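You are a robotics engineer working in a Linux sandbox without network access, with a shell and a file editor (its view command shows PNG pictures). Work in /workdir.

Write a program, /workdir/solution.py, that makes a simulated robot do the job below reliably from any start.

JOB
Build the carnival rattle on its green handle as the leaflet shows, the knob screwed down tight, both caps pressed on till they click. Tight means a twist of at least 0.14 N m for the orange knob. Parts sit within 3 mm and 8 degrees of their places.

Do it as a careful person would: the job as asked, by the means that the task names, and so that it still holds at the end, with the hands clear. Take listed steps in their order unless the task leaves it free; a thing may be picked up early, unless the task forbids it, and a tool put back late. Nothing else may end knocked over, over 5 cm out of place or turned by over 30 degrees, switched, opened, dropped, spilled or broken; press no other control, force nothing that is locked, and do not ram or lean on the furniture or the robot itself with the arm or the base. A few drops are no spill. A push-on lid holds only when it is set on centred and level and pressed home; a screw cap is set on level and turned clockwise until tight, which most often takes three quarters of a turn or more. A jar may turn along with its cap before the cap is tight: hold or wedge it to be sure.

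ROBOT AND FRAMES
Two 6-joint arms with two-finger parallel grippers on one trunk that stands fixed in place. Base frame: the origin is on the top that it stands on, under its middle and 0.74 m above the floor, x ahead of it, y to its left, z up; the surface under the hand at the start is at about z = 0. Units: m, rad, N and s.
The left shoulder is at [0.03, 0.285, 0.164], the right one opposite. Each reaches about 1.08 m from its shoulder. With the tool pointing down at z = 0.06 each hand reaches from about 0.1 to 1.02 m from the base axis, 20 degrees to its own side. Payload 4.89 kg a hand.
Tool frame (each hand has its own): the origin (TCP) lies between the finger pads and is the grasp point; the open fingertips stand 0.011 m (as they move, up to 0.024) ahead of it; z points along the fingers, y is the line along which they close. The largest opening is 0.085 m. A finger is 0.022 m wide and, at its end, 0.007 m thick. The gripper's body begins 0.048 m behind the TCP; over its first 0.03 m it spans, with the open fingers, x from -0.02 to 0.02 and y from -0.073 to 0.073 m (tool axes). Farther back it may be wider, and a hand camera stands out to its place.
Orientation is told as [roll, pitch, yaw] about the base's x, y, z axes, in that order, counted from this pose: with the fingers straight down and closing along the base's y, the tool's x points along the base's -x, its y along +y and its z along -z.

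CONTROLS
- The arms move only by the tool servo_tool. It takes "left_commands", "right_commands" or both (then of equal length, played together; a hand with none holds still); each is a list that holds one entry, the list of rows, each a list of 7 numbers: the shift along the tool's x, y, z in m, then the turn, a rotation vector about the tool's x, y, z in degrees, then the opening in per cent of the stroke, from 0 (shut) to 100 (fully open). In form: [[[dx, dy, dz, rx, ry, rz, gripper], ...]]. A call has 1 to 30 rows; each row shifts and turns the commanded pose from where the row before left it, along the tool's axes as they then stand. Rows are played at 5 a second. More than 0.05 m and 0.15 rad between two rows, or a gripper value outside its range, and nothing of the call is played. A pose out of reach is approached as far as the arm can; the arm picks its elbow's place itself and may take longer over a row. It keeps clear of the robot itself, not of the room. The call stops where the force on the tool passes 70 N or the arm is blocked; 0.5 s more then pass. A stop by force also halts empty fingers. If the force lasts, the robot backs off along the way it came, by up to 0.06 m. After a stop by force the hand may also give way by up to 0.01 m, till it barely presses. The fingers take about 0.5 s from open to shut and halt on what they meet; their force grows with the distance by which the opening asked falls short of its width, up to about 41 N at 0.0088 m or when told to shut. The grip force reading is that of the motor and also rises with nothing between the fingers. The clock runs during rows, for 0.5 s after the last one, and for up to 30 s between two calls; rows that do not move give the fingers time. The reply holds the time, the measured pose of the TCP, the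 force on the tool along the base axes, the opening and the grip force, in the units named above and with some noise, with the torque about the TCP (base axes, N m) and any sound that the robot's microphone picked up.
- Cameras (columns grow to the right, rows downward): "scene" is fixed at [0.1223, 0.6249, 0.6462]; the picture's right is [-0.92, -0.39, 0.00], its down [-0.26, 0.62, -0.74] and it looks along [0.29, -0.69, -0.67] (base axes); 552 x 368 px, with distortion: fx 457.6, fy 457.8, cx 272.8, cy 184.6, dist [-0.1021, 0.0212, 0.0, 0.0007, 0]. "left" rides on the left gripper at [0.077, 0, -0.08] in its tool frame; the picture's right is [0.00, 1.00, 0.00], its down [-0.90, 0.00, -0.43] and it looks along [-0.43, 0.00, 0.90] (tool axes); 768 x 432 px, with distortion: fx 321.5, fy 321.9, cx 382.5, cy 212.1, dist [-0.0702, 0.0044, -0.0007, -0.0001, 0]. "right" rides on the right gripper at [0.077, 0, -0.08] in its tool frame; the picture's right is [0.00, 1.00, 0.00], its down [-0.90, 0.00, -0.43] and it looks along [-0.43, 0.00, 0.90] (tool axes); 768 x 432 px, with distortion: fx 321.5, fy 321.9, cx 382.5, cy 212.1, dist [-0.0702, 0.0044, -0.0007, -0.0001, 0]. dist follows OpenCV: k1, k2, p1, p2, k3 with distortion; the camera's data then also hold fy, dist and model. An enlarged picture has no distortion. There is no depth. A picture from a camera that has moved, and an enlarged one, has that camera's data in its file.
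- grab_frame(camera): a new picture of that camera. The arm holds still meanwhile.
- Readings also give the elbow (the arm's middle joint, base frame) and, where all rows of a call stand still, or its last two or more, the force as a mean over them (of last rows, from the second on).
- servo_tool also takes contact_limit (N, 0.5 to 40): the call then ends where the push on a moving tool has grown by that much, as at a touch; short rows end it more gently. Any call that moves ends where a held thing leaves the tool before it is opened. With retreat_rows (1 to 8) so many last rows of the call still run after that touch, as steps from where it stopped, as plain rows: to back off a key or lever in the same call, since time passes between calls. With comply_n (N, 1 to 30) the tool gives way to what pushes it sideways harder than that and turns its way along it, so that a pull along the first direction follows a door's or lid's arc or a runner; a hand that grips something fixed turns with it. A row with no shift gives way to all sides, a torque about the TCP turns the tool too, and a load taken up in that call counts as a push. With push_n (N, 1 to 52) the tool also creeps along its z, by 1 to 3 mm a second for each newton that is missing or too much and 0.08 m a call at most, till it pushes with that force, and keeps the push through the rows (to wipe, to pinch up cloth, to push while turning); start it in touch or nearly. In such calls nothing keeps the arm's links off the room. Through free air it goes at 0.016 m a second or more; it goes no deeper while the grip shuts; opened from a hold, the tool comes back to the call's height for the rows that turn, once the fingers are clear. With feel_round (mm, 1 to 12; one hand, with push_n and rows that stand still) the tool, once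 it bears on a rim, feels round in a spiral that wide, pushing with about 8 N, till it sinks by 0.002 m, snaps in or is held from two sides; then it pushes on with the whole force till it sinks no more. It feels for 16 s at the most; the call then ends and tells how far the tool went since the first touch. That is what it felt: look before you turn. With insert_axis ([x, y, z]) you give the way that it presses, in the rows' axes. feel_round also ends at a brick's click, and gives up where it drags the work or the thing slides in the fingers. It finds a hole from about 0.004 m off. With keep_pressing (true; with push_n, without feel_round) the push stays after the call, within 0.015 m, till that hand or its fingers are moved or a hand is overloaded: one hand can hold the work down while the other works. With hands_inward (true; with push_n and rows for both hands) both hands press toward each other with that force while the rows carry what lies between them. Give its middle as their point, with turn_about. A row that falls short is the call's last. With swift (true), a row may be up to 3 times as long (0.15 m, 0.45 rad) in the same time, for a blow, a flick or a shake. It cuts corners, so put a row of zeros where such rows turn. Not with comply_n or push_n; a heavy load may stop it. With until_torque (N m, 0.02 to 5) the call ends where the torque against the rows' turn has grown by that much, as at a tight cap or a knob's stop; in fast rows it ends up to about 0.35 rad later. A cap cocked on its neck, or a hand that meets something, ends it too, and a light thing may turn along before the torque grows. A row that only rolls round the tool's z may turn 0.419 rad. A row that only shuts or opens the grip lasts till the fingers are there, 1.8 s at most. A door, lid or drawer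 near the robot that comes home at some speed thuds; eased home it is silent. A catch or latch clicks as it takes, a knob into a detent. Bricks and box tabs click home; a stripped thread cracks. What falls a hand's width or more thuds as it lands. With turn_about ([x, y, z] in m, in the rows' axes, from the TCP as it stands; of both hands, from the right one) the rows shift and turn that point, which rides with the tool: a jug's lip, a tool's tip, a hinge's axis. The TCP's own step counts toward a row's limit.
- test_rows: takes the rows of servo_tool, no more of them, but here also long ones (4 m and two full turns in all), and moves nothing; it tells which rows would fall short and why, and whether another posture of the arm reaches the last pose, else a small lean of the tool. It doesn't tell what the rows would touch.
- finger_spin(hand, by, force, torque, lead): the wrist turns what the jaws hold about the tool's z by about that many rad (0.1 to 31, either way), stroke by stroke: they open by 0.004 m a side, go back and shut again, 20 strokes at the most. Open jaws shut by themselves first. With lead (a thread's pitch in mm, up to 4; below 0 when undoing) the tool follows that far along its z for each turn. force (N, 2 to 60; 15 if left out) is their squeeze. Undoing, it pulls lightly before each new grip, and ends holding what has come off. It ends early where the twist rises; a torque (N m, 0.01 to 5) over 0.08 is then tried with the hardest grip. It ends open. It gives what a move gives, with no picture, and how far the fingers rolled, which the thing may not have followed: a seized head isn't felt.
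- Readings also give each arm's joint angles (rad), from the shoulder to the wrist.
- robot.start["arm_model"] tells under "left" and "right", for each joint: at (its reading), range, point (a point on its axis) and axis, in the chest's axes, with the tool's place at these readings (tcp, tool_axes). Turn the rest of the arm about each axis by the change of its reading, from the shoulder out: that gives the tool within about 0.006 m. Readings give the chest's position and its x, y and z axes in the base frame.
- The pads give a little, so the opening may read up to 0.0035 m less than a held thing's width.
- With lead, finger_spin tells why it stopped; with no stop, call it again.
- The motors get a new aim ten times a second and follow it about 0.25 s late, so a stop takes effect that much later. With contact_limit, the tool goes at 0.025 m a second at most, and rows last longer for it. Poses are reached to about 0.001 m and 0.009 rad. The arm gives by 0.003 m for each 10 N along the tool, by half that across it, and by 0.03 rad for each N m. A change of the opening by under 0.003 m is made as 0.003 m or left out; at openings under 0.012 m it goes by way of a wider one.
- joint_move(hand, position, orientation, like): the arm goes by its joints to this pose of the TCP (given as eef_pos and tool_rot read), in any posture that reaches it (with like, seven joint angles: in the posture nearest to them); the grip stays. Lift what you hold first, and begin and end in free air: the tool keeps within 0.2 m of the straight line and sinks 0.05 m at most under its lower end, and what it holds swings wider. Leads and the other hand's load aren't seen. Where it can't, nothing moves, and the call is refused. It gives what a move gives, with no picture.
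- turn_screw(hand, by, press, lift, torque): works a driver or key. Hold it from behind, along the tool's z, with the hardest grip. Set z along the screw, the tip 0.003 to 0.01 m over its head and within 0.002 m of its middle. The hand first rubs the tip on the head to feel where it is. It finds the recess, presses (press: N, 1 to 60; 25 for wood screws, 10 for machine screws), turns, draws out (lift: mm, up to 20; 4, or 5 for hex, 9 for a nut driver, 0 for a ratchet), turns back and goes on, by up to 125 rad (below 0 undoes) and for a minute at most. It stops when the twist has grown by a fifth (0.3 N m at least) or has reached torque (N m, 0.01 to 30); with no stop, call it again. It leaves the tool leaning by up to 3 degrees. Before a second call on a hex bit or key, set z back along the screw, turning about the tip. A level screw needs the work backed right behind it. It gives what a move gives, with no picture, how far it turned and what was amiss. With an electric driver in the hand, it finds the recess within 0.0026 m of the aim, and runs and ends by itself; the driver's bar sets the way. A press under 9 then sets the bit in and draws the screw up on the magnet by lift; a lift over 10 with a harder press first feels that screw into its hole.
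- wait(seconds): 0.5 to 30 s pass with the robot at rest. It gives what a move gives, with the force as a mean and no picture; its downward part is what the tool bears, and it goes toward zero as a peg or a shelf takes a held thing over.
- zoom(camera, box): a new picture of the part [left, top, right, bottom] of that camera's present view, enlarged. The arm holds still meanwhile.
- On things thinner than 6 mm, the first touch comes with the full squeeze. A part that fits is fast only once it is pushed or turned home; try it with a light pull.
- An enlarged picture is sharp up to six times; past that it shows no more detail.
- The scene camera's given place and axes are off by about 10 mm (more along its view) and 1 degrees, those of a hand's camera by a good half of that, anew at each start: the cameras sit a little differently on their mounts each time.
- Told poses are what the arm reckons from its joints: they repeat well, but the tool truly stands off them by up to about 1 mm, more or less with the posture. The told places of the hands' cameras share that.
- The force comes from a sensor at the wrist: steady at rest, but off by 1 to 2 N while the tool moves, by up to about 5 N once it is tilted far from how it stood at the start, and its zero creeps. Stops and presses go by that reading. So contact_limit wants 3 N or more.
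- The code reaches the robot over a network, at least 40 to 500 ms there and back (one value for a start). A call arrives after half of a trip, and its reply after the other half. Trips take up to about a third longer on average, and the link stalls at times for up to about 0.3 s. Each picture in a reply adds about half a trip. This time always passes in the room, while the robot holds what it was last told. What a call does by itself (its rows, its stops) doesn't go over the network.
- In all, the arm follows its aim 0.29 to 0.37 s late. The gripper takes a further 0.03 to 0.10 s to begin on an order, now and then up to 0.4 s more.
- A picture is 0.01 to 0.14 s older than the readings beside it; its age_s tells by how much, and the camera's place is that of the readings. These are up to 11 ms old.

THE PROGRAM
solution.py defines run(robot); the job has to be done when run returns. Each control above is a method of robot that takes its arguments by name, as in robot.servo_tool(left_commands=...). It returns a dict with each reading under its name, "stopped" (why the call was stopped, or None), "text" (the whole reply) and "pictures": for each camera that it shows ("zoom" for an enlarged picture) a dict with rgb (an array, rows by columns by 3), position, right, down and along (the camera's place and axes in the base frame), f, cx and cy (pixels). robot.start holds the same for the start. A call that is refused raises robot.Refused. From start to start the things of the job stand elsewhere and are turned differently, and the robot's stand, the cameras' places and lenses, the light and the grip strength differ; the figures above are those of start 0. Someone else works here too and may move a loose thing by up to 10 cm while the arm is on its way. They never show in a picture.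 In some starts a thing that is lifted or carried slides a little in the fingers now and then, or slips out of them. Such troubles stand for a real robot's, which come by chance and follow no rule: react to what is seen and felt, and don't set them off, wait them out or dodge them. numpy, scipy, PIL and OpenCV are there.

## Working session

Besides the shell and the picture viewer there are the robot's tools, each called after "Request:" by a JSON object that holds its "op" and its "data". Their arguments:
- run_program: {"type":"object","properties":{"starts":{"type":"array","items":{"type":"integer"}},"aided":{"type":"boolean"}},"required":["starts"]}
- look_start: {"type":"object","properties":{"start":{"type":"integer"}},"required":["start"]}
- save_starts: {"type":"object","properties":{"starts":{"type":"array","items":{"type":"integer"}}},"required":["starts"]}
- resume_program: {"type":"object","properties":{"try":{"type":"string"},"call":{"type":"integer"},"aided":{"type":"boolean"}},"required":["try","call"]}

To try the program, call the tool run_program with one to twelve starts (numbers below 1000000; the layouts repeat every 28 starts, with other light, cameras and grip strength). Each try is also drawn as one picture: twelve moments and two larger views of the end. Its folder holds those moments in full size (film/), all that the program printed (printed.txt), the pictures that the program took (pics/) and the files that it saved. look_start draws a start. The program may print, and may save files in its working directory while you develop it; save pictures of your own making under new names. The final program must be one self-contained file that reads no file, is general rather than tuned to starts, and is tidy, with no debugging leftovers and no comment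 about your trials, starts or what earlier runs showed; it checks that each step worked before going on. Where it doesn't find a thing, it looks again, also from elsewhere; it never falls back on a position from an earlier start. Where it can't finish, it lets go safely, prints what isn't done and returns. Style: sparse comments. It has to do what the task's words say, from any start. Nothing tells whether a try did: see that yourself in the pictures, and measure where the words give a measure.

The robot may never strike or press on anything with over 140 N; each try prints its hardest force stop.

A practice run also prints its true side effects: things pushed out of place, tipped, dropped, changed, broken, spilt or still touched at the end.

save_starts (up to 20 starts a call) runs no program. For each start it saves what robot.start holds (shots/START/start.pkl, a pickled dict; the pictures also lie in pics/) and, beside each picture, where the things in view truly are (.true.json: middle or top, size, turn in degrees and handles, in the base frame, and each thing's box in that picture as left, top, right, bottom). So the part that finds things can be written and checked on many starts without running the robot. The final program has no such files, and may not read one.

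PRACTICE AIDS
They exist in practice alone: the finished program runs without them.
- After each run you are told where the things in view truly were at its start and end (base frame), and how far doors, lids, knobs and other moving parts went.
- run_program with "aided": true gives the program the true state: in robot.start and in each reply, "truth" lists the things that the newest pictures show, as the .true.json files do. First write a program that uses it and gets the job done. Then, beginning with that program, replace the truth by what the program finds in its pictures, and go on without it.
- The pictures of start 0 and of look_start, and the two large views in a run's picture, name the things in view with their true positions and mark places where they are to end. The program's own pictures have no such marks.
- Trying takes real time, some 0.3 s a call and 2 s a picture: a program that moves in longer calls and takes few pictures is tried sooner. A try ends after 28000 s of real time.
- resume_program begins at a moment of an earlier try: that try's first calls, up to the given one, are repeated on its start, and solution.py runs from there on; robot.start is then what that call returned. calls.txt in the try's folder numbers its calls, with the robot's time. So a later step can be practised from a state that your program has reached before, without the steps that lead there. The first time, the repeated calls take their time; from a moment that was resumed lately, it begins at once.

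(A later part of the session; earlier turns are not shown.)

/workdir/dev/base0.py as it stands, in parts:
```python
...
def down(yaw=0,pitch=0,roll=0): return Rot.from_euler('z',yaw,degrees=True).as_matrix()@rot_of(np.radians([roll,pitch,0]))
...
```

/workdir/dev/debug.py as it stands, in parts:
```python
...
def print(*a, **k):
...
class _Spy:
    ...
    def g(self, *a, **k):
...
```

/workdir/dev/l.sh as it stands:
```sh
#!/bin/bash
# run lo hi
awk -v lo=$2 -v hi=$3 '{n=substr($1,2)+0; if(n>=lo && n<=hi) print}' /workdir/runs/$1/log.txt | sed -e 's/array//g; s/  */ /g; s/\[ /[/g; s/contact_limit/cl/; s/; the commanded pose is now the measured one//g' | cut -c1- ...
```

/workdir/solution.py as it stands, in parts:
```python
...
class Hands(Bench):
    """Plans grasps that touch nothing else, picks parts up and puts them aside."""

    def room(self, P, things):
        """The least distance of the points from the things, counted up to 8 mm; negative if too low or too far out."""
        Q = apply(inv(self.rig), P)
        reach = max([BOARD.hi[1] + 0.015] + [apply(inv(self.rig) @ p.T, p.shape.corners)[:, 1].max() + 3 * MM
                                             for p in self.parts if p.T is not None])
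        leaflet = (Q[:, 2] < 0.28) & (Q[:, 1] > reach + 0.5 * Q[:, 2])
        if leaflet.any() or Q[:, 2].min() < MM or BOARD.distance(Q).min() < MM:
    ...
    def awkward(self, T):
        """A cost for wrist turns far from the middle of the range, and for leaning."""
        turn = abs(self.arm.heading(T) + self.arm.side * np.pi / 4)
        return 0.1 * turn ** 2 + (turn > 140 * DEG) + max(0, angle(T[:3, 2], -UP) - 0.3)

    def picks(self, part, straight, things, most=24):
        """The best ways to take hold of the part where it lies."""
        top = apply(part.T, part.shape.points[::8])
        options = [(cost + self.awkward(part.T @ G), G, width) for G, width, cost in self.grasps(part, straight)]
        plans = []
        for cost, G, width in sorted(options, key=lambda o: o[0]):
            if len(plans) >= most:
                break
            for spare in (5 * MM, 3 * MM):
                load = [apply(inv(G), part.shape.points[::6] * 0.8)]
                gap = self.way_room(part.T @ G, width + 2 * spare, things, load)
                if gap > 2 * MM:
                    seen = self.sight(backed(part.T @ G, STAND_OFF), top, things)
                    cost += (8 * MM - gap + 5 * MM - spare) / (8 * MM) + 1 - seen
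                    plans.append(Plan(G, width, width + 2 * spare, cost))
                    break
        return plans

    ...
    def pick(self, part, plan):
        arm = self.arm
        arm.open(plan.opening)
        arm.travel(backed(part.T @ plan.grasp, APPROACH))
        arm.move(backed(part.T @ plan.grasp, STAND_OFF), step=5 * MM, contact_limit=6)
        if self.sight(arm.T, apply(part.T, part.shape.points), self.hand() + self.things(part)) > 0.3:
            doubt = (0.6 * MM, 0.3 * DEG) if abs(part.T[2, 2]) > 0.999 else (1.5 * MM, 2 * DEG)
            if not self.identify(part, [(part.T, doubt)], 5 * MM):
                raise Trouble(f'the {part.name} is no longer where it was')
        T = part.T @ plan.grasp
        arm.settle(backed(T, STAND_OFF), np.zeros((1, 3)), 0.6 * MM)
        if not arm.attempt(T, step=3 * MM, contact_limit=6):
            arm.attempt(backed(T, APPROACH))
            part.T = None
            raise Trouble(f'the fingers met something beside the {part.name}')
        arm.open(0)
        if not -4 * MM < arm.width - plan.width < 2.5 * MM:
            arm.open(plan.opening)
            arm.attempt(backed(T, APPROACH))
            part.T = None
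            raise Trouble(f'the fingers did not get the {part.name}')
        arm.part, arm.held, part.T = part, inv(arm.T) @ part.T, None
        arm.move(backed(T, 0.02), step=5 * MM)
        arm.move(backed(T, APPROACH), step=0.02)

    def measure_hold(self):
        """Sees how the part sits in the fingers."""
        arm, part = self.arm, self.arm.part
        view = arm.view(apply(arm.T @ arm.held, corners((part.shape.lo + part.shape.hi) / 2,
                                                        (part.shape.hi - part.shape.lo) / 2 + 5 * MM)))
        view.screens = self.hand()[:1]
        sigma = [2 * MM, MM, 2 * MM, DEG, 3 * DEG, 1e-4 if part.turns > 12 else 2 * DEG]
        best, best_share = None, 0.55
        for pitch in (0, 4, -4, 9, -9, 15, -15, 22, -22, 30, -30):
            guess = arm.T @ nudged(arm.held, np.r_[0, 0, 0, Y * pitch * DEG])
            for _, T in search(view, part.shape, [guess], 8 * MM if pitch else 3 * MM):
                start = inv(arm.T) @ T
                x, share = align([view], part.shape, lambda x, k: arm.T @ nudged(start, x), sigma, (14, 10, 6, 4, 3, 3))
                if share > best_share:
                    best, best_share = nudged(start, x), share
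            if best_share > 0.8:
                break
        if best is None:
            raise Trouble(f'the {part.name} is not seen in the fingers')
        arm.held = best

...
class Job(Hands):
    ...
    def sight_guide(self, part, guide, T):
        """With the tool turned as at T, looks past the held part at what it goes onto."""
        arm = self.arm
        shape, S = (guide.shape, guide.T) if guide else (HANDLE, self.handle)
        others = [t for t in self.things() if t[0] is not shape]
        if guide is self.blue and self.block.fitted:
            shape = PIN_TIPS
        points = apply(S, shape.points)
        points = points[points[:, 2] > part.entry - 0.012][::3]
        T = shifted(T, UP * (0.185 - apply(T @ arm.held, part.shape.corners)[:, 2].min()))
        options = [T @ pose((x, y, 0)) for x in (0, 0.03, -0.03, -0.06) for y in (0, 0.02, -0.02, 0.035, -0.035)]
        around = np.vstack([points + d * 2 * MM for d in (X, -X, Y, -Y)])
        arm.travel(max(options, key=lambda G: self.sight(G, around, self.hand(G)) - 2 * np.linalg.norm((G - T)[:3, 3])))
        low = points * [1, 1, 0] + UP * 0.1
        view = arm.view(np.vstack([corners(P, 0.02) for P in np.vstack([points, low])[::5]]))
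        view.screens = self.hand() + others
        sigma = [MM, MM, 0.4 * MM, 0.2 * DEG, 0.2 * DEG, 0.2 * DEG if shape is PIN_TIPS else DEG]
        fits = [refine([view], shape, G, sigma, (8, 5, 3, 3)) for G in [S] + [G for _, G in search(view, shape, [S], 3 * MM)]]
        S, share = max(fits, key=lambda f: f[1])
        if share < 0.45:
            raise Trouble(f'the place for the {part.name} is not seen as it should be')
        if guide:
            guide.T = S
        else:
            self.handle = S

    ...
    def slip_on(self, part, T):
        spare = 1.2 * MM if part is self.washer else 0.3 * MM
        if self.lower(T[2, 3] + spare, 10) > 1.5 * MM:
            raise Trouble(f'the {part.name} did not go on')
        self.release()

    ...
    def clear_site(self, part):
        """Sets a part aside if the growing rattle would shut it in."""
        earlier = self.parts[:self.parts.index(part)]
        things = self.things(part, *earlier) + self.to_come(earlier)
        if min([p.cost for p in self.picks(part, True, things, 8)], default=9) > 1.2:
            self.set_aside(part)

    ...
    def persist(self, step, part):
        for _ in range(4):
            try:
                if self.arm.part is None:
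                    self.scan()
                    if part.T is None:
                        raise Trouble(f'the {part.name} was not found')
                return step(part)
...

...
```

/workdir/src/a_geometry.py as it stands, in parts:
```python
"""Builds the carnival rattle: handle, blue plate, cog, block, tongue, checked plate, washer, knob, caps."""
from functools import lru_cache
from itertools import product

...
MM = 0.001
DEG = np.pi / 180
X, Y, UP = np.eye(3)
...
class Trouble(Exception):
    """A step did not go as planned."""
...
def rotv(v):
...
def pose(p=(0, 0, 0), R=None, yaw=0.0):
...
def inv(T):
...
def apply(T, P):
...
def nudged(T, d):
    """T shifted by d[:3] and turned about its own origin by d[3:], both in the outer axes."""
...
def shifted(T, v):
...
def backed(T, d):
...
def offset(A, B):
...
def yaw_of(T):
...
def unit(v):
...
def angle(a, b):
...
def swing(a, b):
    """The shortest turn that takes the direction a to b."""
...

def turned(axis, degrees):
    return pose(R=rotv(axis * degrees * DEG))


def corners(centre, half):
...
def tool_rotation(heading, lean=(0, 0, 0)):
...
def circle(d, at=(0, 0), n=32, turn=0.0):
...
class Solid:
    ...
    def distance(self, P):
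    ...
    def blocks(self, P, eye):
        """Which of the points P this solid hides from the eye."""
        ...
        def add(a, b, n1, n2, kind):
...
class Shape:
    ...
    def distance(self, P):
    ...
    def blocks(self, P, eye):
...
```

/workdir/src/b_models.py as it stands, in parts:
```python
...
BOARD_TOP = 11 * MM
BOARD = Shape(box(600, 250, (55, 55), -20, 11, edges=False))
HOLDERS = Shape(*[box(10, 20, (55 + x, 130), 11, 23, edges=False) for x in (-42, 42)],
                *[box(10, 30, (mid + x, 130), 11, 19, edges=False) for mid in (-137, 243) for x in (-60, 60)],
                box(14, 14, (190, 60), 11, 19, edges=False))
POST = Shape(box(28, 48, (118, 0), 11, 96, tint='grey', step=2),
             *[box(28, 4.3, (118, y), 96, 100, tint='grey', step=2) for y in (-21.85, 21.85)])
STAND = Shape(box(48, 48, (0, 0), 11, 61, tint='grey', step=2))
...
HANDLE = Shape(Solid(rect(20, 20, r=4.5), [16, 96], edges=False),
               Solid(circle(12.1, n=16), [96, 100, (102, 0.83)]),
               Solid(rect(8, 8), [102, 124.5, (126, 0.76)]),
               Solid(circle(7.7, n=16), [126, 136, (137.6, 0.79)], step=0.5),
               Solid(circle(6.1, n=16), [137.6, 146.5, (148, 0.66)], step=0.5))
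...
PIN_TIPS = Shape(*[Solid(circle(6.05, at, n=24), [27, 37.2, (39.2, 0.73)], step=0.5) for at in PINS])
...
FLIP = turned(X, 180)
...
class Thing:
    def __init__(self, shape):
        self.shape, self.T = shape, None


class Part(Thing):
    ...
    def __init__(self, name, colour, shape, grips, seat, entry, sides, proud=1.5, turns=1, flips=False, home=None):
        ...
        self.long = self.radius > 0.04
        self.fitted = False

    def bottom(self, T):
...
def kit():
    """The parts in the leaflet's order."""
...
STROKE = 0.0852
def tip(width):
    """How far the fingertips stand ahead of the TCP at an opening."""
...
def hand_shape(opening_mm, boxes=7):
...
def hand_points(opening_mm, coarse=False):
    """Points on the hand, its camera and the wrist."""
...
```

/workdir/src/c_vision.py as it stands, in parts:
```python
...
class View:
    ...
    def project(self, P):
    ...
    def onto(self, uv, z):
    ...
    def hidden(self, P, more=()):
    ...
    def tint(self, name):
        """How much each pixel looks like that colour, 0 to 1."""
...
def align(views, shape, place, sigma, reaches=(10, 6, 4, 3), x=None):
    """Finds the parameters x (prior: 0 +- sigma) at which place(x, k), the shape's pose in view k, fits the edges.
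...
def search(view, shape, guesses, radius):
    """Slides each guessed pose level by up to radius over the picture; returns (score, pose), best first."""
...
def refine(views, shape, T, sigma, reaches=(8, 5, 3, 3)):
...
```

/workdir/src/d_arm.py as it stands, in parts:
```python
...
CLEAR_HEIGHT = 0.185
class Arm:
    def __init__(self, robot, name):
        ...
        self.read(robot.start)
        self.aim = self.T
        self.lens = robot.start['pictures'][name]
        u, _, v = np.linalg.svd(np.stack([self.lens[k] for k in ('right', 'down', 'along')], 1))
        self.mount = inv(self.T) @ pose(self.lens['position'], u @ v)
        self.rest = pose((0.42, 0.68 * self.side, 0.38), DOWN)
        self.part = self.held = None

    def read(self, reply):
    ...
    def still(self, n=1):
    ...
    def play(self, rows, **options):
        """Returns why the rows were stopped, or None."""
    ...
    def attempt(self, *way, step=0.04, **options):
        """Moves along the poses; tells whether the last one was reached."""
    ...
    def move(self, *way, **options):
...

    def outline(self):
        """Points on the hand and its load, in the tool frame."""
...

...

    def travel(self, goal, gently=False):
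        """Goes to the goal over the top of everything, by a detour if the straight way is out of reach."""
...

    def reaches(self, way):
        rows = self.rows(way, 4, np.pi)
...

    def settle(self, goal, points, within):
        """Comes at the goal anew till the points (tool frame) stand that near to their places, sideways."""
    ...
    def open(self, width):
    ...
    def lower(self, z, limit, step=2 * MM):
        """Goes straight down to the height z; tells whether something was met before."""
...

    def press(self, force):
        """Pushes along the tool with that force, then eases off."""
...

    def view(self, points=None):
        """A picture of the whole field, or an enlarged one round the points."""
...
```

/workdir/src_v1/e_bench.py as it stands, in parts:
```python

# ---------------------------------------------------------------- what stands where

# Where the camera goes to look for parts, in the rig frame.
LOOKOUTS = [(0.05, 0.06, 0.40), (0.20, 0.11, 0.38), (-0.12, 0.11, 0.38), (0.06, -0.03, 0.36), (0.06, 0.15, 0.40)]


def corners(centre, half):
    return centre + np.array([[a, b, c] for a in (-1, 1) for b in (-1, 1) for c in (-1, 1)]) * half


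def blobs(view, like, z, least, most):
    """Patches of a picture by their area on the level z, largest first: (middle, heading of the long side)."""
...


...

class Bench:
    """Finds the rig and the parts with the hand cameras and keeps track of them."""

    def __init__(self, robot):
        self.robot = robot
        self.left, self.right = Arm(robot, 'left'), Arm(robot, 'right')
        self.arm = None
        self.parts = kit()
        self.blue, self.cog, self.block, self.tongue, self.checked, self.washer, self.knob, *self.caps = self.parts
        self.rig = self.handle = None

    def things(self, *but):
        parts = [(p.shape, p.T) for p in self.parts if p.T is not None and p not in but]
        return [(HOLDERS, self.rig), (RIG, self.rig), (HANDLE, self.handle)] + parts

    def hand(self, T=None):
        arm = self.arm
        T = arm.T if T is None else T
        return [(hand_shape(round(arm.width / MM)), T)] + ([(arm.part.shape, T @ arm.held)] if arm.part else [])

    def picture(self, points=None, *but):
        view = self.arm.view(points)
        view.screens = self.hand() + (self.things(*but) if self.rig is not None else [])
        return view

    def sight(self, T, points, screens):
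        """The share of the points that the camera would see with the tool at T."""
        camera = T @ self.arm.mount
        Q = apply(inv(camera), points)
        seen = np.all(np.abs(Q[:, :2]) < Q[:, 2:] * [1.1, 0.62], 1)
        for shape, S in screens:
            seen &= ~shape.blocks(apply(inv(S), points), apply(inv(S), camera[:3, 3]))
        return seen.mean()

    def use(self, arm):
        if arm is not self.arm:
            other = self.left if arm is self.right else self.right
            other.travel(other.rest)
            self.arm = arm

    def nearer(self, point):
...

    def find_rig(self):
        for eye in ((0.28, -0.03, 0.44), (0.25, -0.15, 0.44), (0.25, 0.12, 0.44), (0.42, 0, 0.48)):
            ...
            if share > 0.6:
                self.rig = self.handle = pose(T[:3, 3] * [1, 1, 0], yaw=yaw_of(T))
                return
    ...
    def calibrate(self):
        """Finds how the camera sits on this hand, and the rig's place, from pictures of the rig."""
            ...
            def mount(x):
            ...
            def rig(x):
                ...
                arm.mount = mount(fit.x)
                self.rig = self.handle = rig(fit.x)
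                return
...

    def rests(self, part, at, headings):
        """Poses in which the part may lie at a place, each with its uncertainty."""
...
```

```bash
cd /workdir && dev/l.sh 018_start0 0 400 170 | head -330 | awk 'NR<60 || NR>230'
```

```text
[1 4s] servo l 17 p [420.7 680.1 380.9] r [0. -0.1 0. ] F [-0.2 -0.4 -0.3] M [0.04 -0.06 -0.03] w 0.0852 
[1 4s] > find_rig
[2 6s] servo r 2 p [512.9 -227.4 369.8] r [0. 0.1 0. ] F [-0.3 0. 0.1] M [0. -0.05 -0.01] w 0.0852 
[3 8s] servo r 9 p [320.5 -28.1 335.5] r [-0.2 21.9 0.2] F [1.3 0.4 1.2] M [-0.07 0.13 0.02] w 0.0852 
[4 8s] fit 4 find_rig 0.87 394 (([0. , -0. , -0.19]), ([0.14, -0.14, 0. ]))
[4 8s] > calibrate
[5 11s] servo r 2 p [320.5 -28.2 335.5] r [-0.1 21.9 0.2] F [1.3 0.4 1.2] M [-0.07 0.13 0.01] w 0.0852 
[6 13s] servo r 8 p [265.5 -83.9 210.2] r [0. 0. 0.] F [0.2 0.9 0.2] M [-0.13 0.02 0.01] w 0.0852 
[8 18s] servo r 15 p [237. -84.1 210. ] r [0.1 0. -89.9] F [0.3 0.3 0.9] M [-0.04 0.04 0. ] w 0.0852 
[8 18s] fit 7 calibrate 0.91 446 (([-1.64, -0.07, -1. ]), ([0.22, -0.29, -0.09]))
[10 22s] servo r 16 p [275.8 -113.9 260.4] r [20.2 10. 1.5] F [0.5 0.3 0.5] M [-0.07 0.07 0.04] w 0.0852 
[10 22s] fit 9 calibrate 0.97 348 (([-10.13, -5.04, -0.83]), ([-0.21, -0.32, -0.08]))
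[12 25s] servo r 9 p [276.9 -83.9 209.4] r [18.1 17.4 47.7] F [1.9 0.4 1.7] M [-0.08 0.16 0.02] w 0.0852 
[12 25s] fit 11 calibrate 1.0 295 (([-1.74, -0.26, -2.56]), ([0.16, -0.3 , -0.11]))
[14 29s] servo r 10 p [235.9 -83.5 210.2] r [0.1 -0.1 90.1] F [-0.1 0.6 0.9] M [-0.09 -0.02 0. ] w 0.0852 
[14 29s] fit 13 calibrate 0.94 367 (([-2.12, 5.55, -1.89]), ([0.5 , -0.16, -0.03]))
[15 29s] fit 15 calibrate 0.96 323 (([2. , 7.52, -0.2 ]), ([0.37, 0.19, -0.22]))
[15 29s] mount [73.84 3.11 -82.18] rig [237.96 -15.26 0.04] -89.90701310729456
[16 35s] servo r 23 p [419.4 -679.9 380.3] r [0. 0. -0.1] F [-0.1 0.2 1.5] M [-0.03 -0.01 -0.01] w 0.0852 
[16 35s] > calibrate
[17 36s] servo l 2 p [420.7 680. 380.8] r [0. -0.1 0. ] F [-0.2 -0.3 -0.2] M [0.03 -0.06 -0.02] w 0.0852 
[18 42s] servo l 26 p [268.3 -76. 209.9] r [-0.1 0. 0. ] F [-0.4 -0.2 0. ] M [0.02 -0.07 0. ] w 0.0852 
[20 46s] servo l 15 p [238.4 -75.3 209.4] r [-0.1 -0.1 89.8] F [-0.4 -0.3 -0.1] M [0.06 -0.06 -0.02] w 0.0852 
[20 46s] fit 19 calibrate 0.93 435 (([5.93, -12.54, 1.44]), ([-1.08, -0.66, 0.24]))
[22 51s] servo l 16 p [277.9 -45.8 259.6] r [-20.4 9.7 -1.6] F [0.2 -0.2 -0.4] M [-0.01 0.02 -0.03] w 0.0852 
[22 51s] fit 21 calibrate 0.99 323 (([10.75, 5.59, 0.19]), ([0.64, -1.17, 0.22]))
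[24 54s] servo l 9 p [278.4 -75.1 209.8] r [-18.4 17.6 -47.8] F [1.2 -1. -0.3] M [0.11 0.17 -0.05] w 0.0852 
[24 54s] fit 23 calibrate 0.93 360 (([5.02, -12.82, 4.81]), ([-1.03, -0.55, -0.08]))
[26 57s] servo l 10 p [237.7 -75.1 210.2] r [0.1 -0.1 -90. ] F [0.3 -0.1 0.6] M [0.05 0.02 0. ] w 0.0852 
[26 57s] fit 25 calibrate 0.88 450 (([-4.79, -12.24, 6.54]), ([-1.22, 0.47, -0.02]))
[27 57s] fit 27 calibrate 0.99 347 (([-11.53, -6.52, 2.43]), ([-0.47, 1.17, 0.25]))
[27 57s] mount [71.21 4.24 -78.21] rig [237.35 -14.4 0.44] -89.98131804439716
[27 57s] > scan
[28 59s] servo l 2 p [237.7 -75. 210.1] r [0. -0.1 -90. ] F [0.5 -0.2 0.3] M [0.07 0.06 -0.01] w 0.0852 
[29 63s] servo l 17 p [334.6 -69.3 301.2] r [-0.1 22.2 0. ] F [0.2 -0.6 -0.4] M [0.06 0.03 -0.05] w 0.0852 
[30 63s] >> identify:blue plate
[31 63s] fit 31 scan/identify:blue plate 0.84 499 (([-136.57, 130.05, 22.25]), ([0.03, -0.17, -0.02]))
[31 63s] >> identify:checked plate
[32 63s] fit 32 scan/identify:checked plate 0.96 780 (([243.44, 130.41, 22.49]), ([0.08, -0.11, 0.05]))
[32 63s] >> identify:tongue
[33 63s] fit 33 scan/identify:tongue 0.98 323 (([55.37, 130.41, 26.06]), ([0.32, 0. , 0.08]))
[33 63s] >> identify:block
[34 63s] fit 34 scan/identify:block 0.98 429 (([-242.58, 30.78, 23.14]), ([0.04, 0. , 5.97]))
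[34 63s] >> identify:cog
[35 63s] fit 35 scan/identify:cog 0.99 285 (([76.39, 50.27, 23.15]), ([0.02, -0.07, 3.04]))
[35 63s] >> identify:knob
[36 63s] fit 36 scan/identify:knob 0.93 180 (([233.7 , 81.44, 19.88]), ([0.03, -0.07, 16.51]))
[36 63s] >> identify:washer
[37 63s] fit 37 scan/identify:washer 0.97 134 (([190.69, 60.39, 21.13]), ([-0. , -0.04, 0. ]))
[37 63s] >> identify:first cap
[38 63s] fit 38 scan/identify:first cap 0.82 119 (([-16.6 , 109.13, 17.04]), ([0.01, 0.01, -0. ]))
[38 63s] >> identify:second cap
[39 63s] fit 39 scan/identify:second cap 0.84 118 (([-16.52, 78.22, 17.05]), ([0.01, 0.01, -0. ]))
[39 63s] > clear_site:blue plate
[39 63s] > scan
[39 63s] > clear_site:cog
[39 63s] > scan
[39 63s] > clear_site:block
[39 63s] > scan
[137 268s] held [17.64 -0.01 15.49] axis [-12.08 0.63]
[138 270s] servo r 4 p [237.8 -73.2 162.2] r [0.6 -12.3 90.9] F [-0.5 0.5 1.2] M [-0.1 -0.07 0.02] w 0.0027 
[139 272s] servo r 4 p [238.2 -72.9 162. ] r [0.8 -12.2 91.2] F [0.1 1.5 0.7] M [-0.22 0. 0.02] w 0.0027 
[139 272s] >> slip_on:tongue
[140 275s] servo r 16 {'cl': 10} p [238.5 -72.8 146.4] r [0.8 -12.3 91.1] F [-0.4 0.7 1.6] M [-0.1 -0.02 0.02] w 0.0027 stopped in row 12 (right hand): the force on the t
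[140 275s] TROUBLE the tongue did not go on
[140 275s] PRINT Trying again: the tongue did not go on
[140 275s] > recover
[141 277s] servo r 5 p [238.2 -77.1 166.1] r [0.8 -12.2 91.2] F [0. 0.8 0.4] M [-0.13 0. 0.01] w 0.0027 
[142 278s] servo r 3 p [239.2 -87. 214.9] r [0.8 -12.2 91.2] F [0. 1. 0.4] M [-0.13 0. 0. ] w 0.0027 
[142 278s] > fit:tongue
[142 278s] >> line_up:tongue
[142 278s] >>> sight_guide:tongue:block
[143 280s] servo r 4 p [203.4 -103. 209.4] r [0.8 -12.2 91.2] F [0. 1.3 1.2] M [-0.2 -0.01 0.03] w 0.0027 
[144 280s] fit 144 line_up:tongue/sight_guide:tongue:block 0.79 390 (([118.88, 1.55, 114.56]), ([-0.03, -0.29, 1.3 ]))
[144 280s] >>> measure_hold
[145 280s] fit 145 line_up:tongue/measure_hold 0.89 253 (([102.4 , -33.87, 190.41]), ([-0.18, 0.53, 0.83]))
[145 280s] held [17.42 -0.05 15.22] axis [-11.59 0.61]
[146 283s] servo r 4 p [237.3 -72.6 160.9] r [0.4 -11.4 91.7] F [-0.5 1.1 1.5] M [-0.2 -0.08 0.02] w 0.0027 
[147 284s] servo r 4 p [238.3 -72.7 160.9] r [0.8 -11.7 91.7] F [-0.1 0.7 0.9] M [-0.1 0. 0.02] w 0.0027 
[148 286s] servo r 4 p [237.9 -72.1 161.5] r [0.7 -11.7 91.7] F [-0.4 0.3 0.3] M [-0.06 -0.04 0.01] w 0.0027 
[149 288s] servo r 4 p [237.6 -72.3 161.5] r [0.3 -11.8 91.6] F [-0.8 0.7 0.8] M [-0.11 -0.13 -0.01] w 0.0027 
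[150 289s] servo r 4 p [237.6 -72.9 160.8] r [0.7 -11.7 91.5] F [-0.6 0.6 1.3] M [-0.12 -0.09 0. ] w 0.0027 
[151 291s] servo r 4 p [237.6 -72.8 161. ] r [0.8 -11.6 91.8] F [-0.2 1. 0.8] M [-0.15 -0.03 0.02] w 0.0027 
[151 291s] >> slip_on:tongue
[152 294s] servo r 16 {'cl': 10} p [237.8 -72.7 146.7] r [0.5 -12. 91.8] F [-0.5 0.7 2.2] M [-0.11 -0.03 0.02] w 0.0027 stopped in row 12 (right hand): the force on the t
[152 294s] TROUBLE the tongue did not go on
[152 294s] PRINT Trying again: the tongue did not go on
[152 294s] > recover
[153 296s] servo r 5 p [237.5 -76.8 165.8] r [0.6 -11.5 91.8] F [-0.2 1.1 0.2] M [-0.14 -0.02 0.01] w 0.0027 
[154 298s] servo r 3 p [238. -86.7 215.1] r [0.6 -11.5 91.8] F [0.2 1.4 1. ] M [-0.21 0.03 0.02] w 0.0027 
[154 298s] PRINT Not done: the tongue is not fitted
[154 298s] PRINT end 298 s, cpu 10
```

View /workdir/runs/018_start4/film.png

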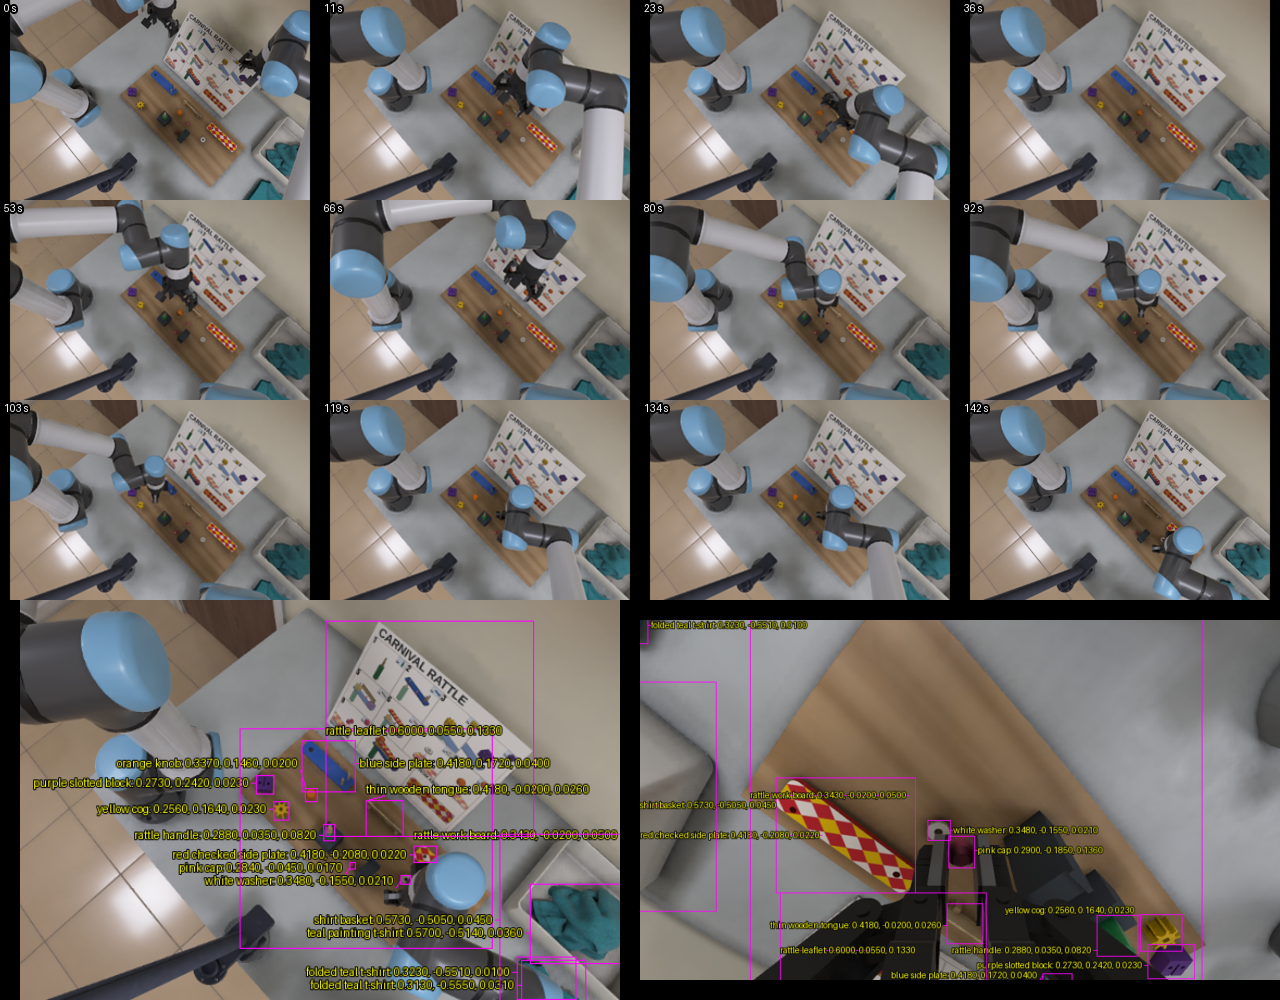

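```bash
cd /workdir && for s in 0 1 2 3 4 6; do echo == $s; cat runs/018_start$s/printed.txt | cut -c1-200; done; dev/l.sh 018_start0 95 137 170 | tail -70
```

```text
== 0
[123] Trying again: the tongue did not go on
[132] Trying again: the tongue did not go on
[140] Trying again: the tongue did not go on
[152] Trying again: the tongue did not go on
[154] Not done: the tongue is not fitted
[154] end 298 s, cpu 10
== 1
[78] Trying again: the second cap is no longer where it was
[89] Trying again: the second cap is no longer where it was
[100] Trying again: the second cap is no longer where it was
[111] Trying again: the second cap is no longer where it was
[113] Not done: the second cap is not fitted
[113] end 205 s, cpu 18
== 2
[77] Trying again: the right arm did not arrive: None
[244] Trying again: the knob did not come tight
[257] Trying again: the place for the knob is not seen as it should be
[261] Trying again: the place for the knob is not seen as it should be
[265] Trying again: the place for the knob is not seen as it should be
[267] Not done: the knob is not fitted
[267] end 545 s, cpu 15
== 3
[132] Trying again: the left arm did not arrive: stopped in row 12 (left hand): the held thing left the tool; the commanded pose is now the measured one
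[189] tongue confirm 0.98 [0.89 0.59 2.16]
[250] Trying again: the knob did not come tight
[264] Trying again: the place for the knob is not seen as it should be
[268] Trying again: the place for the knob is not seen as it should be
[272] Trying again: the place for the knob is not seen as it should be
[274] Not done: the knob is not fitted
[274] end 582 s, cpu 17
== 4
[69] Trying again: the first cap is not seen in the fingers
[71] s().get('experiment', _run)(_Spy(robot))
    ~~~~~~~~~~~~~~~~~~~~~~~~~~~~~~~~~^^^^^^^^^^^^^
  File "solution.py", line 1213, in run
    Job(robot).build()
    ~~~~~~~~~~~~~~~~^^
  File "solution.py", line 1205, in build
    self.persist(self.clear_site, part)
    ~~~~~~~~~~~~^^^^^^^^^^^^^^^^^^^^^^^
  File "solution.py", line 1190, in persist
    return step(part)
  File "solution.py", line 1290, in g
    r = f(self, *a, **k)
  File "solution.py", line 1173, in clear_site
    if min([p.cost for p in self.picks(part, True, things, 8)], default=9) > 1.2:
                            ~~~~~~~~~~^^^^^^^^^^^^^^^^^^^^^^^
  File "solution.py", line 912, in picks
    top = apply(part.T, part.shape.points[::8])
  File "solution.py", line 42, in apply
    return np.asarray(P, float) @ T[:3, :3].T + T[:3, 3]
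                                  ~^^^^^^^^
TypeError: 'NoneType' object is not subscriptable

[71] end 142 s, cpu 6
== 6
[57] Trying again: the blue plate did not go on
[65] Trying again: the blue plate did not go on
[116] Trying again: the block did not go on
[129] Trying again: the left arm did not arrive: None
[132] Trying again: the left arm did not arrive: None
[135] Trying again: the left arm did not arrive: None
[138] Trying again: the left arm did not arrive: None
[140] Not done: the tongue is not fitted
[140] end 284 s, cpu 9
[98 196s] servo l 4 p [237.5 -132.7 172.6] r [0.3 0.1 -90.4] F [0.2 -0.1 -0.5] M [0.02 0.01 0.01] w 0.0381 
[99 198s] servo l 4 p [236.7 -132.8 172.4] r [0.3 0.2 -90.1] F [0.7 -0.3 0. ] M [0.04 0.09 0. ] w 0.0381 
[100 199s] servo l 4 p [237. -132.5 172.3] r [-0.1 0. -90.5] F [0.1 -0.1 -0.1] M [0.02 0.01 0. ] w 0.0381 
[100 199s] >> slip_on:block
[101 205s] servo l 22 {'cl': 10} p [237.4 -132.4 132.5] r [-0.1 0. -90.5] F [0.4 -0.1 0.3] M [0.02 0.05 0. ] w 0.0381 
[102 206s] servo l 2 {'cl': 10} p [237.5 -132.4 132. ] r [-0.1 0. -90.5] F [0.5 0.1 0.6] M [0. 0.04 0. ] w 0.0381 
[102 206s] >>> release
[103 207s] servo l 2 p [237.5 -132.4 132. ] r [-0.1 0. -90.5] F [0.1 0.3 0.5] M [-0.03 0.01 0. ] w 0.0465 
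[104 209s] servo l 5 p [237.1 -132.4 151.7] r [-0.1 0. -90.5] F [0.5 -0.1 -0.4] M [0.02 0.05 -0.01] w 0.0465 
[105 211s] servo l 3 p [237.1 -132.4 202.1] r [-0.1 0. -90.5] F [0.2 -0.2 0.2] M [0.03 -0.01 -0.04] w 0.0465 
[105 211s] >> confirm:block
[106 211s] fit 106 fit:block/confirm:block 0.95 456 (([118.07, -0.08, 115. ]), ([0.01, -0.09, -0.42]))
[106 211s] > scan
[106 211s] > fit:tongue
[106 211s] >> plan:tongue
[107 218s] servo l 29 p [420.1 679.8 380.5] r [0.1 0. -0.1] F [0.3 0. 0.1] M [0.01 0.02 0. ] w 0.0465 
[108 218s] plan right cost 0.15 pick 90 lean 0 put 90 open 0.010000000000000002
[108 218s] >> pick:tongue
[109 220s] servo r 2 p [420.4 -680. 378.7] r [0.3 0.2 -0.1] F [0. 0.7 0.3] M [-0.1 0. 0. ] w 0.0129 
[110 225s] servo r 24 p [367.1 -57.4 113.7] r [-0.3 0.2 90. ] F [-0.2 0.9 0.8] M [-0.13 -0.04 0.02] w 0.0129 
[111 228s] servo r 10 {'cl': 6} p [367.2 -57.7 70.4] r [-0.3 0.2 90. ] F [-0.2 0. 0.7] M [0. -0.03 0.01] w 0.0129 
[111 228s] >>> identify:tongue
[112 228s] fit 112 pick:tongue/identify:tongue 0.79 343 (([56.12, 130.74, 26.1 ]), ([0.18, 0.02, 0.1 ]))
[113 230s] servo r 4 p [367.8 -58. 71.3] r [0. -0.2 90.3] F [-0.4 1.2 1.3] M [-0.17 -0.07 0. ] w 0.0129 
[114 233s] servo r 10 {'cl': 6} p [367.6 -57.8 45.1] r [0. -0.2 90.3] F [0.5 0.5 1.2] M [-0.07 0.07 0.01] w 0.0129 
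[115 235s] servo r 2 p [367.6 -57.8 45.2] r [0. -0.2 90.3] F [0.4 0.2 1.3] M [-0.02 0.06 0.02] w 0.0027 
[116 237s] servo r 6 p [367.7 -57.8 66.3] r [-0.2 0.1 89.9] F [-0.3 0.8 -0.1] M [-0.11 -0.06 -0.01] w 0.0027 
[117 238s] servo r 4 p [367.9 -57.8 115.7] r [-0.2 0.1 89.9] F [-0.7 0.6 0.1] M [-0.09 -0.11 0. ] w 0.0027 
[117 238s] >> line_up:tongue
[117 238s] >>> sight_guide:tongue:block
[118 241s] servo r 8 p [256.6 -73.4 214.4] r [0.2 -0.2 89.9] F [0.6 1. 0.3] M [-0.13 0.08 -0.01] w 0.0027 
[119 241s] fit 119 line_up:tongue/sight_guide:tongue:block 0.83 252 (([119.34, 0.4 , 114.88]), ([0.02, -0.09, -0.32]))
[119 241s] >>> measure_hold
[120 241s] fit 120 line_up:tongue/measure_hold 0.93 247 (([76.38, 19.05, 196.96]), ([0.34, -11.37, -0.32]))
[120 241s] held [17.44 0.09 16.93] axis [-11.52 0.5 ]
[121 244s] servo r 4 p [238.5 -73.1 163.2] r [0.4 -11.6 89.9] F [-0.4 1.2 0.8] M [-0.19 -0.05 0.02] w 0.0027 
[122 245s] servo r 4 p [238.4 -73.2 163.4] r [0.5 -11.5 90. ] F [-0.5 1. 0.9] M [-0.15 -0.06 0.01] w 0.0027 
[122 245s] >> slip_on:tongue
[123 249s] servo r 16 {'cl': 10} p [238.8 -72.9 146.8] r [0.2 -12. 90.1] F [-0.8 0.2 2.9] M [-0.04 -0.08 0.02] w 0.0027 stopped in row 13 (right hand): the force on the t
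[123 249s] TROUBLE the tongue did not go on
[123 249s] PRINT Trying again: the tongue did not go on
[123 249s] > recover
[124 250s] servo r 5 p [238.4 -77.4 165.7] r [0.5 -11.3 90.1] F [0. 0.8 0.2] M [-0.11 -0.02 0.02] w 0.0027 
[125 252s] servo r 3 p [238.8 -87.2 215.1] r [0.5 -11.3 90.1] F [0. 0.7 0.2] M [-0.09 -0.01 0.01] w 0.0027 
[125 252s] > fit:tongue
[125 252s] >> line_up:tongue
[125 252s] >>> sight_guide:tongue:block
[126 254s] servo r 3 p [202.8 -102.4 210.5] r [0.7 -11.8 89.5] F [0.1 1.3 0.1] M [-0.18 0.01 0.02] w 0.0027 
[127 254s] fit 127 line_up:tongue/sight_guide:tongue:block 0.81 387 (([119.14, 0.81, 114.73]), ([-0.02, -0.17, 0.15]))
[127 254s] >>> measure_hold
[128 254s] fit 128 line_up:tongue/measure_hold 0.89 249 (([101.53, -34.84, 190.45]), ([-0.16, 0.36, -0.84]))
[128 254s] held [17.26 -0.07 16.43] axis [-11.37 0.52]
[129 256s] servo r 4 p [237.8 -73.4 162.5] r [0.6 -11.5 90.6] F [0.2 1.2 0.8] M [-0.18 0.03 0.03] w 0.0027 
[130 258s] servo r 4 p [238.2 -72.9 162.4] r [0.7 -11.4 90.6] F [0. 0.8 0.4] M [-0.11 -0.03 0.02] w 0.0027 
[131 260s] servo r 4 p [238.1 -73.1 162.5] r [0.7 -11.4 90.6] F [-0.5 1.2 1. ] M [-0.17 -0.06 0. ] w 0.0027 
[131 260s] >> slip_on:tongue
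[132 263s] servo r 16 {'cl': 10} p [238.7 -72.9 146.8] r [0.3 -11.9 90.8] F [-0.5 0.9 1.9] M [-0.11 -0.05 0.02] w 0.0027 stopped in row 13 (right hand): the force on the 
[132 263s] TROUBLE the tongue did not go on
[132 263s] PRINT Trying again: the tongue did not go on
[132 263s] > recover
[133 265s] servo r 5 p [238.2 -77.5 165.9] r [0.2 -11.7 90.8] F [-0.4 0.3 -0.3] M [-0.02 -0.05 -0.01] w 0.0027 
[134 266s] servo r 3 p [238.5 -87.3 215.2] r [0.4 -11.2 90.7] F [-0.6 1. 0.6] M [-0.15 -0.1 0. ] w 0.0027 
[134 266s] > fit:tongue
[134 266s] >> line_up:tongue
[134 266s] >>> sight_guide:tongue:block
[135 268s] servo r 3 p [258.1 -101.8 209.1] r [0.5 -11.4 90.3] F [-0.8 1.6 1. ] M [-0.24 -0.11 0. ] w 0.0027 
[136 268s] fit 136 line_up:tongue/sight_guide:tongue:block 0.87 323 (([119.27, 1.55, 114.59]), ([-0.01, -0.22, 0.83]))
[136 268s] >>> measure_hold
[137 268s] fit 137 line_up:tongue/measure_hold 0.89 257 (([101.64, 20.66, 189.99]), ([0.13, -0.77, -0.04]))
[137 268s] held [17.64 -0.01 15.49] axis [-12.08 0.63]
```

```bash
cd /workdir && python3 - <<'EOF'
import re
p='src/b_models.py'; s=open(p).read()
s=s.replace("""        self.shape, self.T = shape, None
""","""        self.shape, self.T, self.seat = shape, None, pose()
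""")
s=s.replace("        self.fitted = False\n","        self.upset = self.placed = self.done = False\n")
open(p,'w').write(s)

p='src/d_arm.py'; s=open(p).read()
s=s.replace("self.part = self.held = None","self.part = self.held = self.exit = None")
s=s.replace("""                self.aim = self.T
                raise Trouble(f'the {self.part.name} slipped out of the fingers')
""","""                lost, self.part, self.aim = self.part, None, self.T
                lost.upset = True
                raise Trouble(f'the {lost.name} slipped out of the fingers')
""")
old=s[s.index("    def outline(self):"):s.index("    def travel(self")]
new='''    def raised(self, T):
        """T, or the pose over it at which the hand and its load clear everything."""
        load = [apply(self.held, self.part.shape.corners)] if self.part else []
        outline = np.vstack([hand_points(round(self.width / MM), True)] + load)
        return shifted(T, UP * max(0, CLEAR_HEIGHT - apply(T, outline)[:, 2].min()))

    def route(self, *stations):
        """Up, across and down."""
        keys = [np.r_[T[:3, 3], swing(-UP, T[:3, 2]), self.heading(T)] for T in stations]
        way = [self.raised(pose(q[:3], tool_rotation(q[6], q[3:6])))
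               for a, b in zip(keys, keys[1:]) for q in np.linspace(a, b, 2 + int(np.abs(b - a)[3:].max()))]
        way = [T for T, before in zip(way, [stations[0]] + way) if np.abs(T - before).max() > 1e-4]
        return way if way and np.abs(way[-1] - stations[-1]).max() < 1e-4 else way + [stations[-1]]

'''
s=s.replace(old,new)
s=s.replace('''    def reaches(self, way):''','''    def withdraw(self):
        """Lets go of all but a carried part, backs out the way it came and rises clear."""
        if self.part is None and self.grip == 0 and self.width > 1.2 * MM:
            self.open(self.width + 8 * MM)
        if self.exit is not None:
            way = (self.exit - self.aim)[:3, 3]
            self.attempt(shifted(self.aim, way * 0.02 / max(0.02, np.linalg.norm(way))), step=5 * MM)
            self.attempt(self.exit, step=0.02)
            self.exit = None
        if self.raised(self.aim)[2, 3] > self.aim[2, 3] + MM:
            self.attempt(self.raised(self.aim))

    def reaches(self, way):''')
open(p,'w').write(s)

p='src/a_geometry.py'; s=open(p).read()
s=s.replace('''def turned(axis, degrees):''','''def meeting(eyes, points):
    """Where the rays from the eyes through the points pass nearest to each other."""
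    across = [np.eye(3) - np.outer(d, d) for d in unit(np.subtract(points, eyes))]
    return np.linalg.solve(sum(across), sum(A @ eye for A, eye in zip(across, eyes)))


def turned(axis, degrees):''')
s=s.replace("from itertools import product","from itertools import combinations, product")
open(p,'w').write(s)

p='src/e_bench.py'; s=open(p).read()
calib=s[s.index("    def find_rig(self):"):s.index("    def rests(self")]
calib=calib.replace("self.rig = self.handle = pose(T[:3, 3] * [1, 1, 0], yaw=yaw_of(T))","self.rig = self.spindle.T = self.post.T = pose(T[:3, 3] * [1, 1, 0], yaw=yaw_of(T))")
calib=calib.replace("self.rig = self.handle = rig(fit.x)","self.rig = self.spindle.T = self.post.T = rig(fit.x)")
helpers=s[s.index("def blobs("):s.index("class Bench")]
new='''

# ---------------------------------------------------------------- what stands where

# Where the camera goes to look for parts, and the corners of the area that is searched, in the rig frame.
LOOKOUTS = [(0.05, 0.06, 0.40), (0.20, 0.11, 0.38), (-0.12, 0.11, 0.38), (0.06, -0.03, 0.36), (0.06, 0.15, 0.40)]
AREA = np.array([(-0.42, -0.2), (0.48, 0.24)])


''' + helpers + '''class Bench:
    """Finds the rig and the parts with the hand cameras and keeps track of them."""

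    def __init__(self, robot):
        self.robot = robot
        self.left, self.right = Arm(robot, 'left'), Arm(robot, 'right')
        self.arm = self.rig = None
        self.spindle, self.post = Thing(HANDLE), Thing(POST)
        self.parts = kit()
        self.blue, self.cog, self.block, self.tongue, self.checked, self.washer, self.knob, *self.caps = self.parts
        self.chance = np.random.default_rng(0)

    def things(self, *but):
        known = [t for t in [self.spindle, self.post] + self.parts if t.T is not None and t not in but]
        return [(HOLDERS, self.rig), (STAND, self.rig)] + [(t.shape, t.T) for t in known]

    def beyond(self, P):
        """How far the points lie outside the board's outline."""
        Q = apply(inv(self.rig), P)[..., :2]
        return np.maximum(Q - BOARD.hi[:2], BOARD.lo[:2] - Q).max(-1)

    def floor(self, P):
        return self.rig[2, 3] + BOARD_TOP * (self.beyond(P) < 2 * MM)

    def hand(self, T=None):
        arm = self.arm
        T = arm.T if T is None else T
        return [(hand_shape(round(arm.width / MM)), T)] + ([(arm.part.shape, T @ arm.held)] if arm.part else [])

    def room(self, P, things):
        """The least distance of the points from the things, counted up to 8 mm; negative if too low or too far out."""
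        Q = apply(inv(self.rig), P)
        reach = max([BOARD.hi[1] + 0.015] + [apply(inv(self.rig) @ p.T, p.shape.corners)[:, 1].max() + 3 * MM
                                             for p in self.parts if p.T is not None])
        leaflet = (Q[:, 2] < 0.28) & (Q[:, 1] > reach + 0.5 * Q[:, 2])
        if leaflet.any() or Q[:, 2].min() < MM or BOARD.distance(Q).min() < MM:
            return -1.0
        return gap_to(things, P[Q[:, 2] < 0.18])

    def picture(self, points=None, *but):
        view = self.arm.view(points)
        view.screens = self.hand() + (self.things(*but) if self.rig is not None else [])
        return view

    def sight(self, T, points, screens):
        """The share of the points that the camera would see with the tool at T."""
        camera = T @ self.arm.mount
        Q = apply(inv(camera), points)
        seen = np.all(np.abs(Q[:, :2]) < Q[:, 2:] * [1.1, 0.62], 1)
        for shape, S in screens:
            seen &= ~shape.blocks(apply(inv(S), points), apply(inv(S), camera[:3, 3]))
        return seen.mean()

    def other(self, arm):
        return self.left if arm is self.right else self.right

    def use(self, arm):
        if arm is not self.arm:
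            self.other(arm).travel(self.other(arm).rest)
            self.arm = arm

    def nearer(self, point, slack=0.04):
        return self.left if point[1] > (-slack if self.arm is self.left else slack) else self.right

    def looking_down(self, eye):
        R = tool_rotation(0, Y * 22 * DEG)
        return pose(eye - R @ self.arm.mount[:3, 3], R)

    def look_down_from(self, eye):
        self.arm.grip = 100.0
        self.arm.attempt(*self.arm.route(self.arm.aim, self.looking_down(eye)))

''' + calib + '''    def surroundings(self, part, T, radius):
        size = part.shape.corners if part.long else corners(0, part.radius)
        return np.vstack([corners(P, radius * np.array([1, 1, 0])) for P in apply(T, size)])

    def plausible(self, part, T):
        P = apply(T, part.shape.points[::3])
        return (P[:, 2] - self.floor(P) * (self.beyond(P) < -3 * MM)).min() > -4 * MM and \\
            gap_to(self.things(part)[1:], P) > -2.9 * MM

    def glance(self, part, guesses, radius):
        """Looks for the part near the guesses, at their height, from where the camera is."""
        view = self.picture(self.surroundings(part, guesses[0], radius), part)
        sigma = [4 * MM, 4 * MM, 0.6 * MM, 0.3 * DEG, 0.3 * DEG, 1e-4 if part.turns > 12 else 6 * DEG]
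        part.T, best = None, 0.6
        for _, T in search(view, part.shape, guesses, radius)[:6]:
            T, share = refine([view], part.shape, T, sigma, (12, 8, 5, 3, 3))
            if share > best and view.hidden(apply(T, part.shape.points)).mean() < 0.8 and self.plausible(part, T):
                part.T, best = T, share
            if best > 0.9:
                break
        return part.T is not None

    def two_views(self, part, T, radius):
        """Enlarged pictures of a place from two sides from which little hides it."""
        self.use(self.nearer(T[:3, 3], 0.15))
        things, points = self.things(part), apply(T, part.shape.points[::5])
        worth = {}
        for k, r in product(range(8), (0.07, 0.12)):
            eye = np.r_[T[:2, 3] + circle(2 * r, n=8)[k], 0.33]
            S = self.looking_down(eye)
            if self.room(apply(S, hand_points(85, True)), []) > 0 and eye[0] > 0.17:
                worth[tuple(eye)] = self.sight(S, points, things + [(hand_shape(85), S)])
        pairs = [(a, b) for a, b in combinations(worth, 2) if 0.12 < np.linalg.norm(np.subtract(a, b)) < 0.2]
        views = []
        for eye in max(pairs, key=lambda pair: sum(map(worth.get, pair)) + 0.1 * self.chance.random(), default=()):
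            self.look_down_from(np.array(eye))
            views.append(self.picture(self.surroundings(part, T, radius), part))
        return views

    def study(self, part, level, leaning, radius):
        """Fits the part to two pictures, from groups of guesses; the leaning ones serve if no level one fits well."""
        views = self.two_views(part, level[0][0], radius)
        eyes = [view.T[:3, 3] for view in views]
        part.T, best = None, 0.6
        for k, guesses in enumerate(level + leaning if views else []):
            if k >= len(level) and best > 0.8:
                break
            hits = [sum((search(view, part.shape, [G], radius) for view in views), []) for G in guesses]
            for (_, A), (_, B) in sorted((h for h in hits if len(h) == 2), key=lambda h: -h[0][0] - h[1][0])[:4]:
                T = pose(meeting(eyes, [A[:3, 3], B[:3, 3]]), A[:3, :3])
                T, share = refine(views, part.shape, T, [3 * MM] * 3 + [6 * DEG] * 3, (14, 10, 7, 5, 3, 3))
                if share > best and self.plausible(part, T):
                    part.T, best = T, share
        return part.T is not None

    def rests(self, part, at, heading):
        """Groups of poses in which the part may lie at a place: the level ones, upright first, and leaning ones."""
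        ways = [pose()] + part.sides
        if part.long:
            headings = [heading + np.add.outer([0, 180], [0, -2, 2, -4, 4]).ravel() * DEG] * len(ways)
            slants = [rotv(UP * (heading + a * DEG)) @ rotv(Y * pitch * DEG)
                      for a in np.add.outer([0, 180], range(-9, 10, 3)).ravel() for pitch in (-36, -26, -17, -8, 8, 17, 26, 36)]
            leaning = [[pose(at, R) @ way for R in slants] for way in ways[:2]]
        else:
            headings = [np.arange(0, 360 / (part.turns if abs(way[2, 2]) > 0.9 else 1), 7.5) * DEG for way in ways]
            leaning = [[pose(at, rotv(np.r_[lean, 0]) @ rotv(UP * a)) @ way for a in turns[::2] for lean in circle(48 * DEG, n=6)]
                       for way, turns in zip(ways, headings)]
        return [[pose(at, yaw=a) @ way for a in turns] for way, turns in zip(ways, headings)], leaning

    def patches(self, view, part):
        """Places in a wide picture that have the part's colour, each with its heading."""
        like = view.tint(part.colour)
        area = np.prod((part.shape.hi - part.shape.lo)[:2])
        if part is self.checked:
            like = cv2.morphologyEx(like, cv2.MORPH_CLOSE, np.ones((9, 9)))
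        found = []
        for at, heading in blobs(view, like, 0.02, 0.15 * area, 5 * area):
            ray = view.onto(view.project(at), np.arange(0.17, -0.002, -MM)[:, None])
            free = np.all([shape.distance(apply(inv(T), ray)) > 0 for shape, T in self.things()], 0)
            met = np.argmin(free & (ray[:, 2] > self.floor(ray)))
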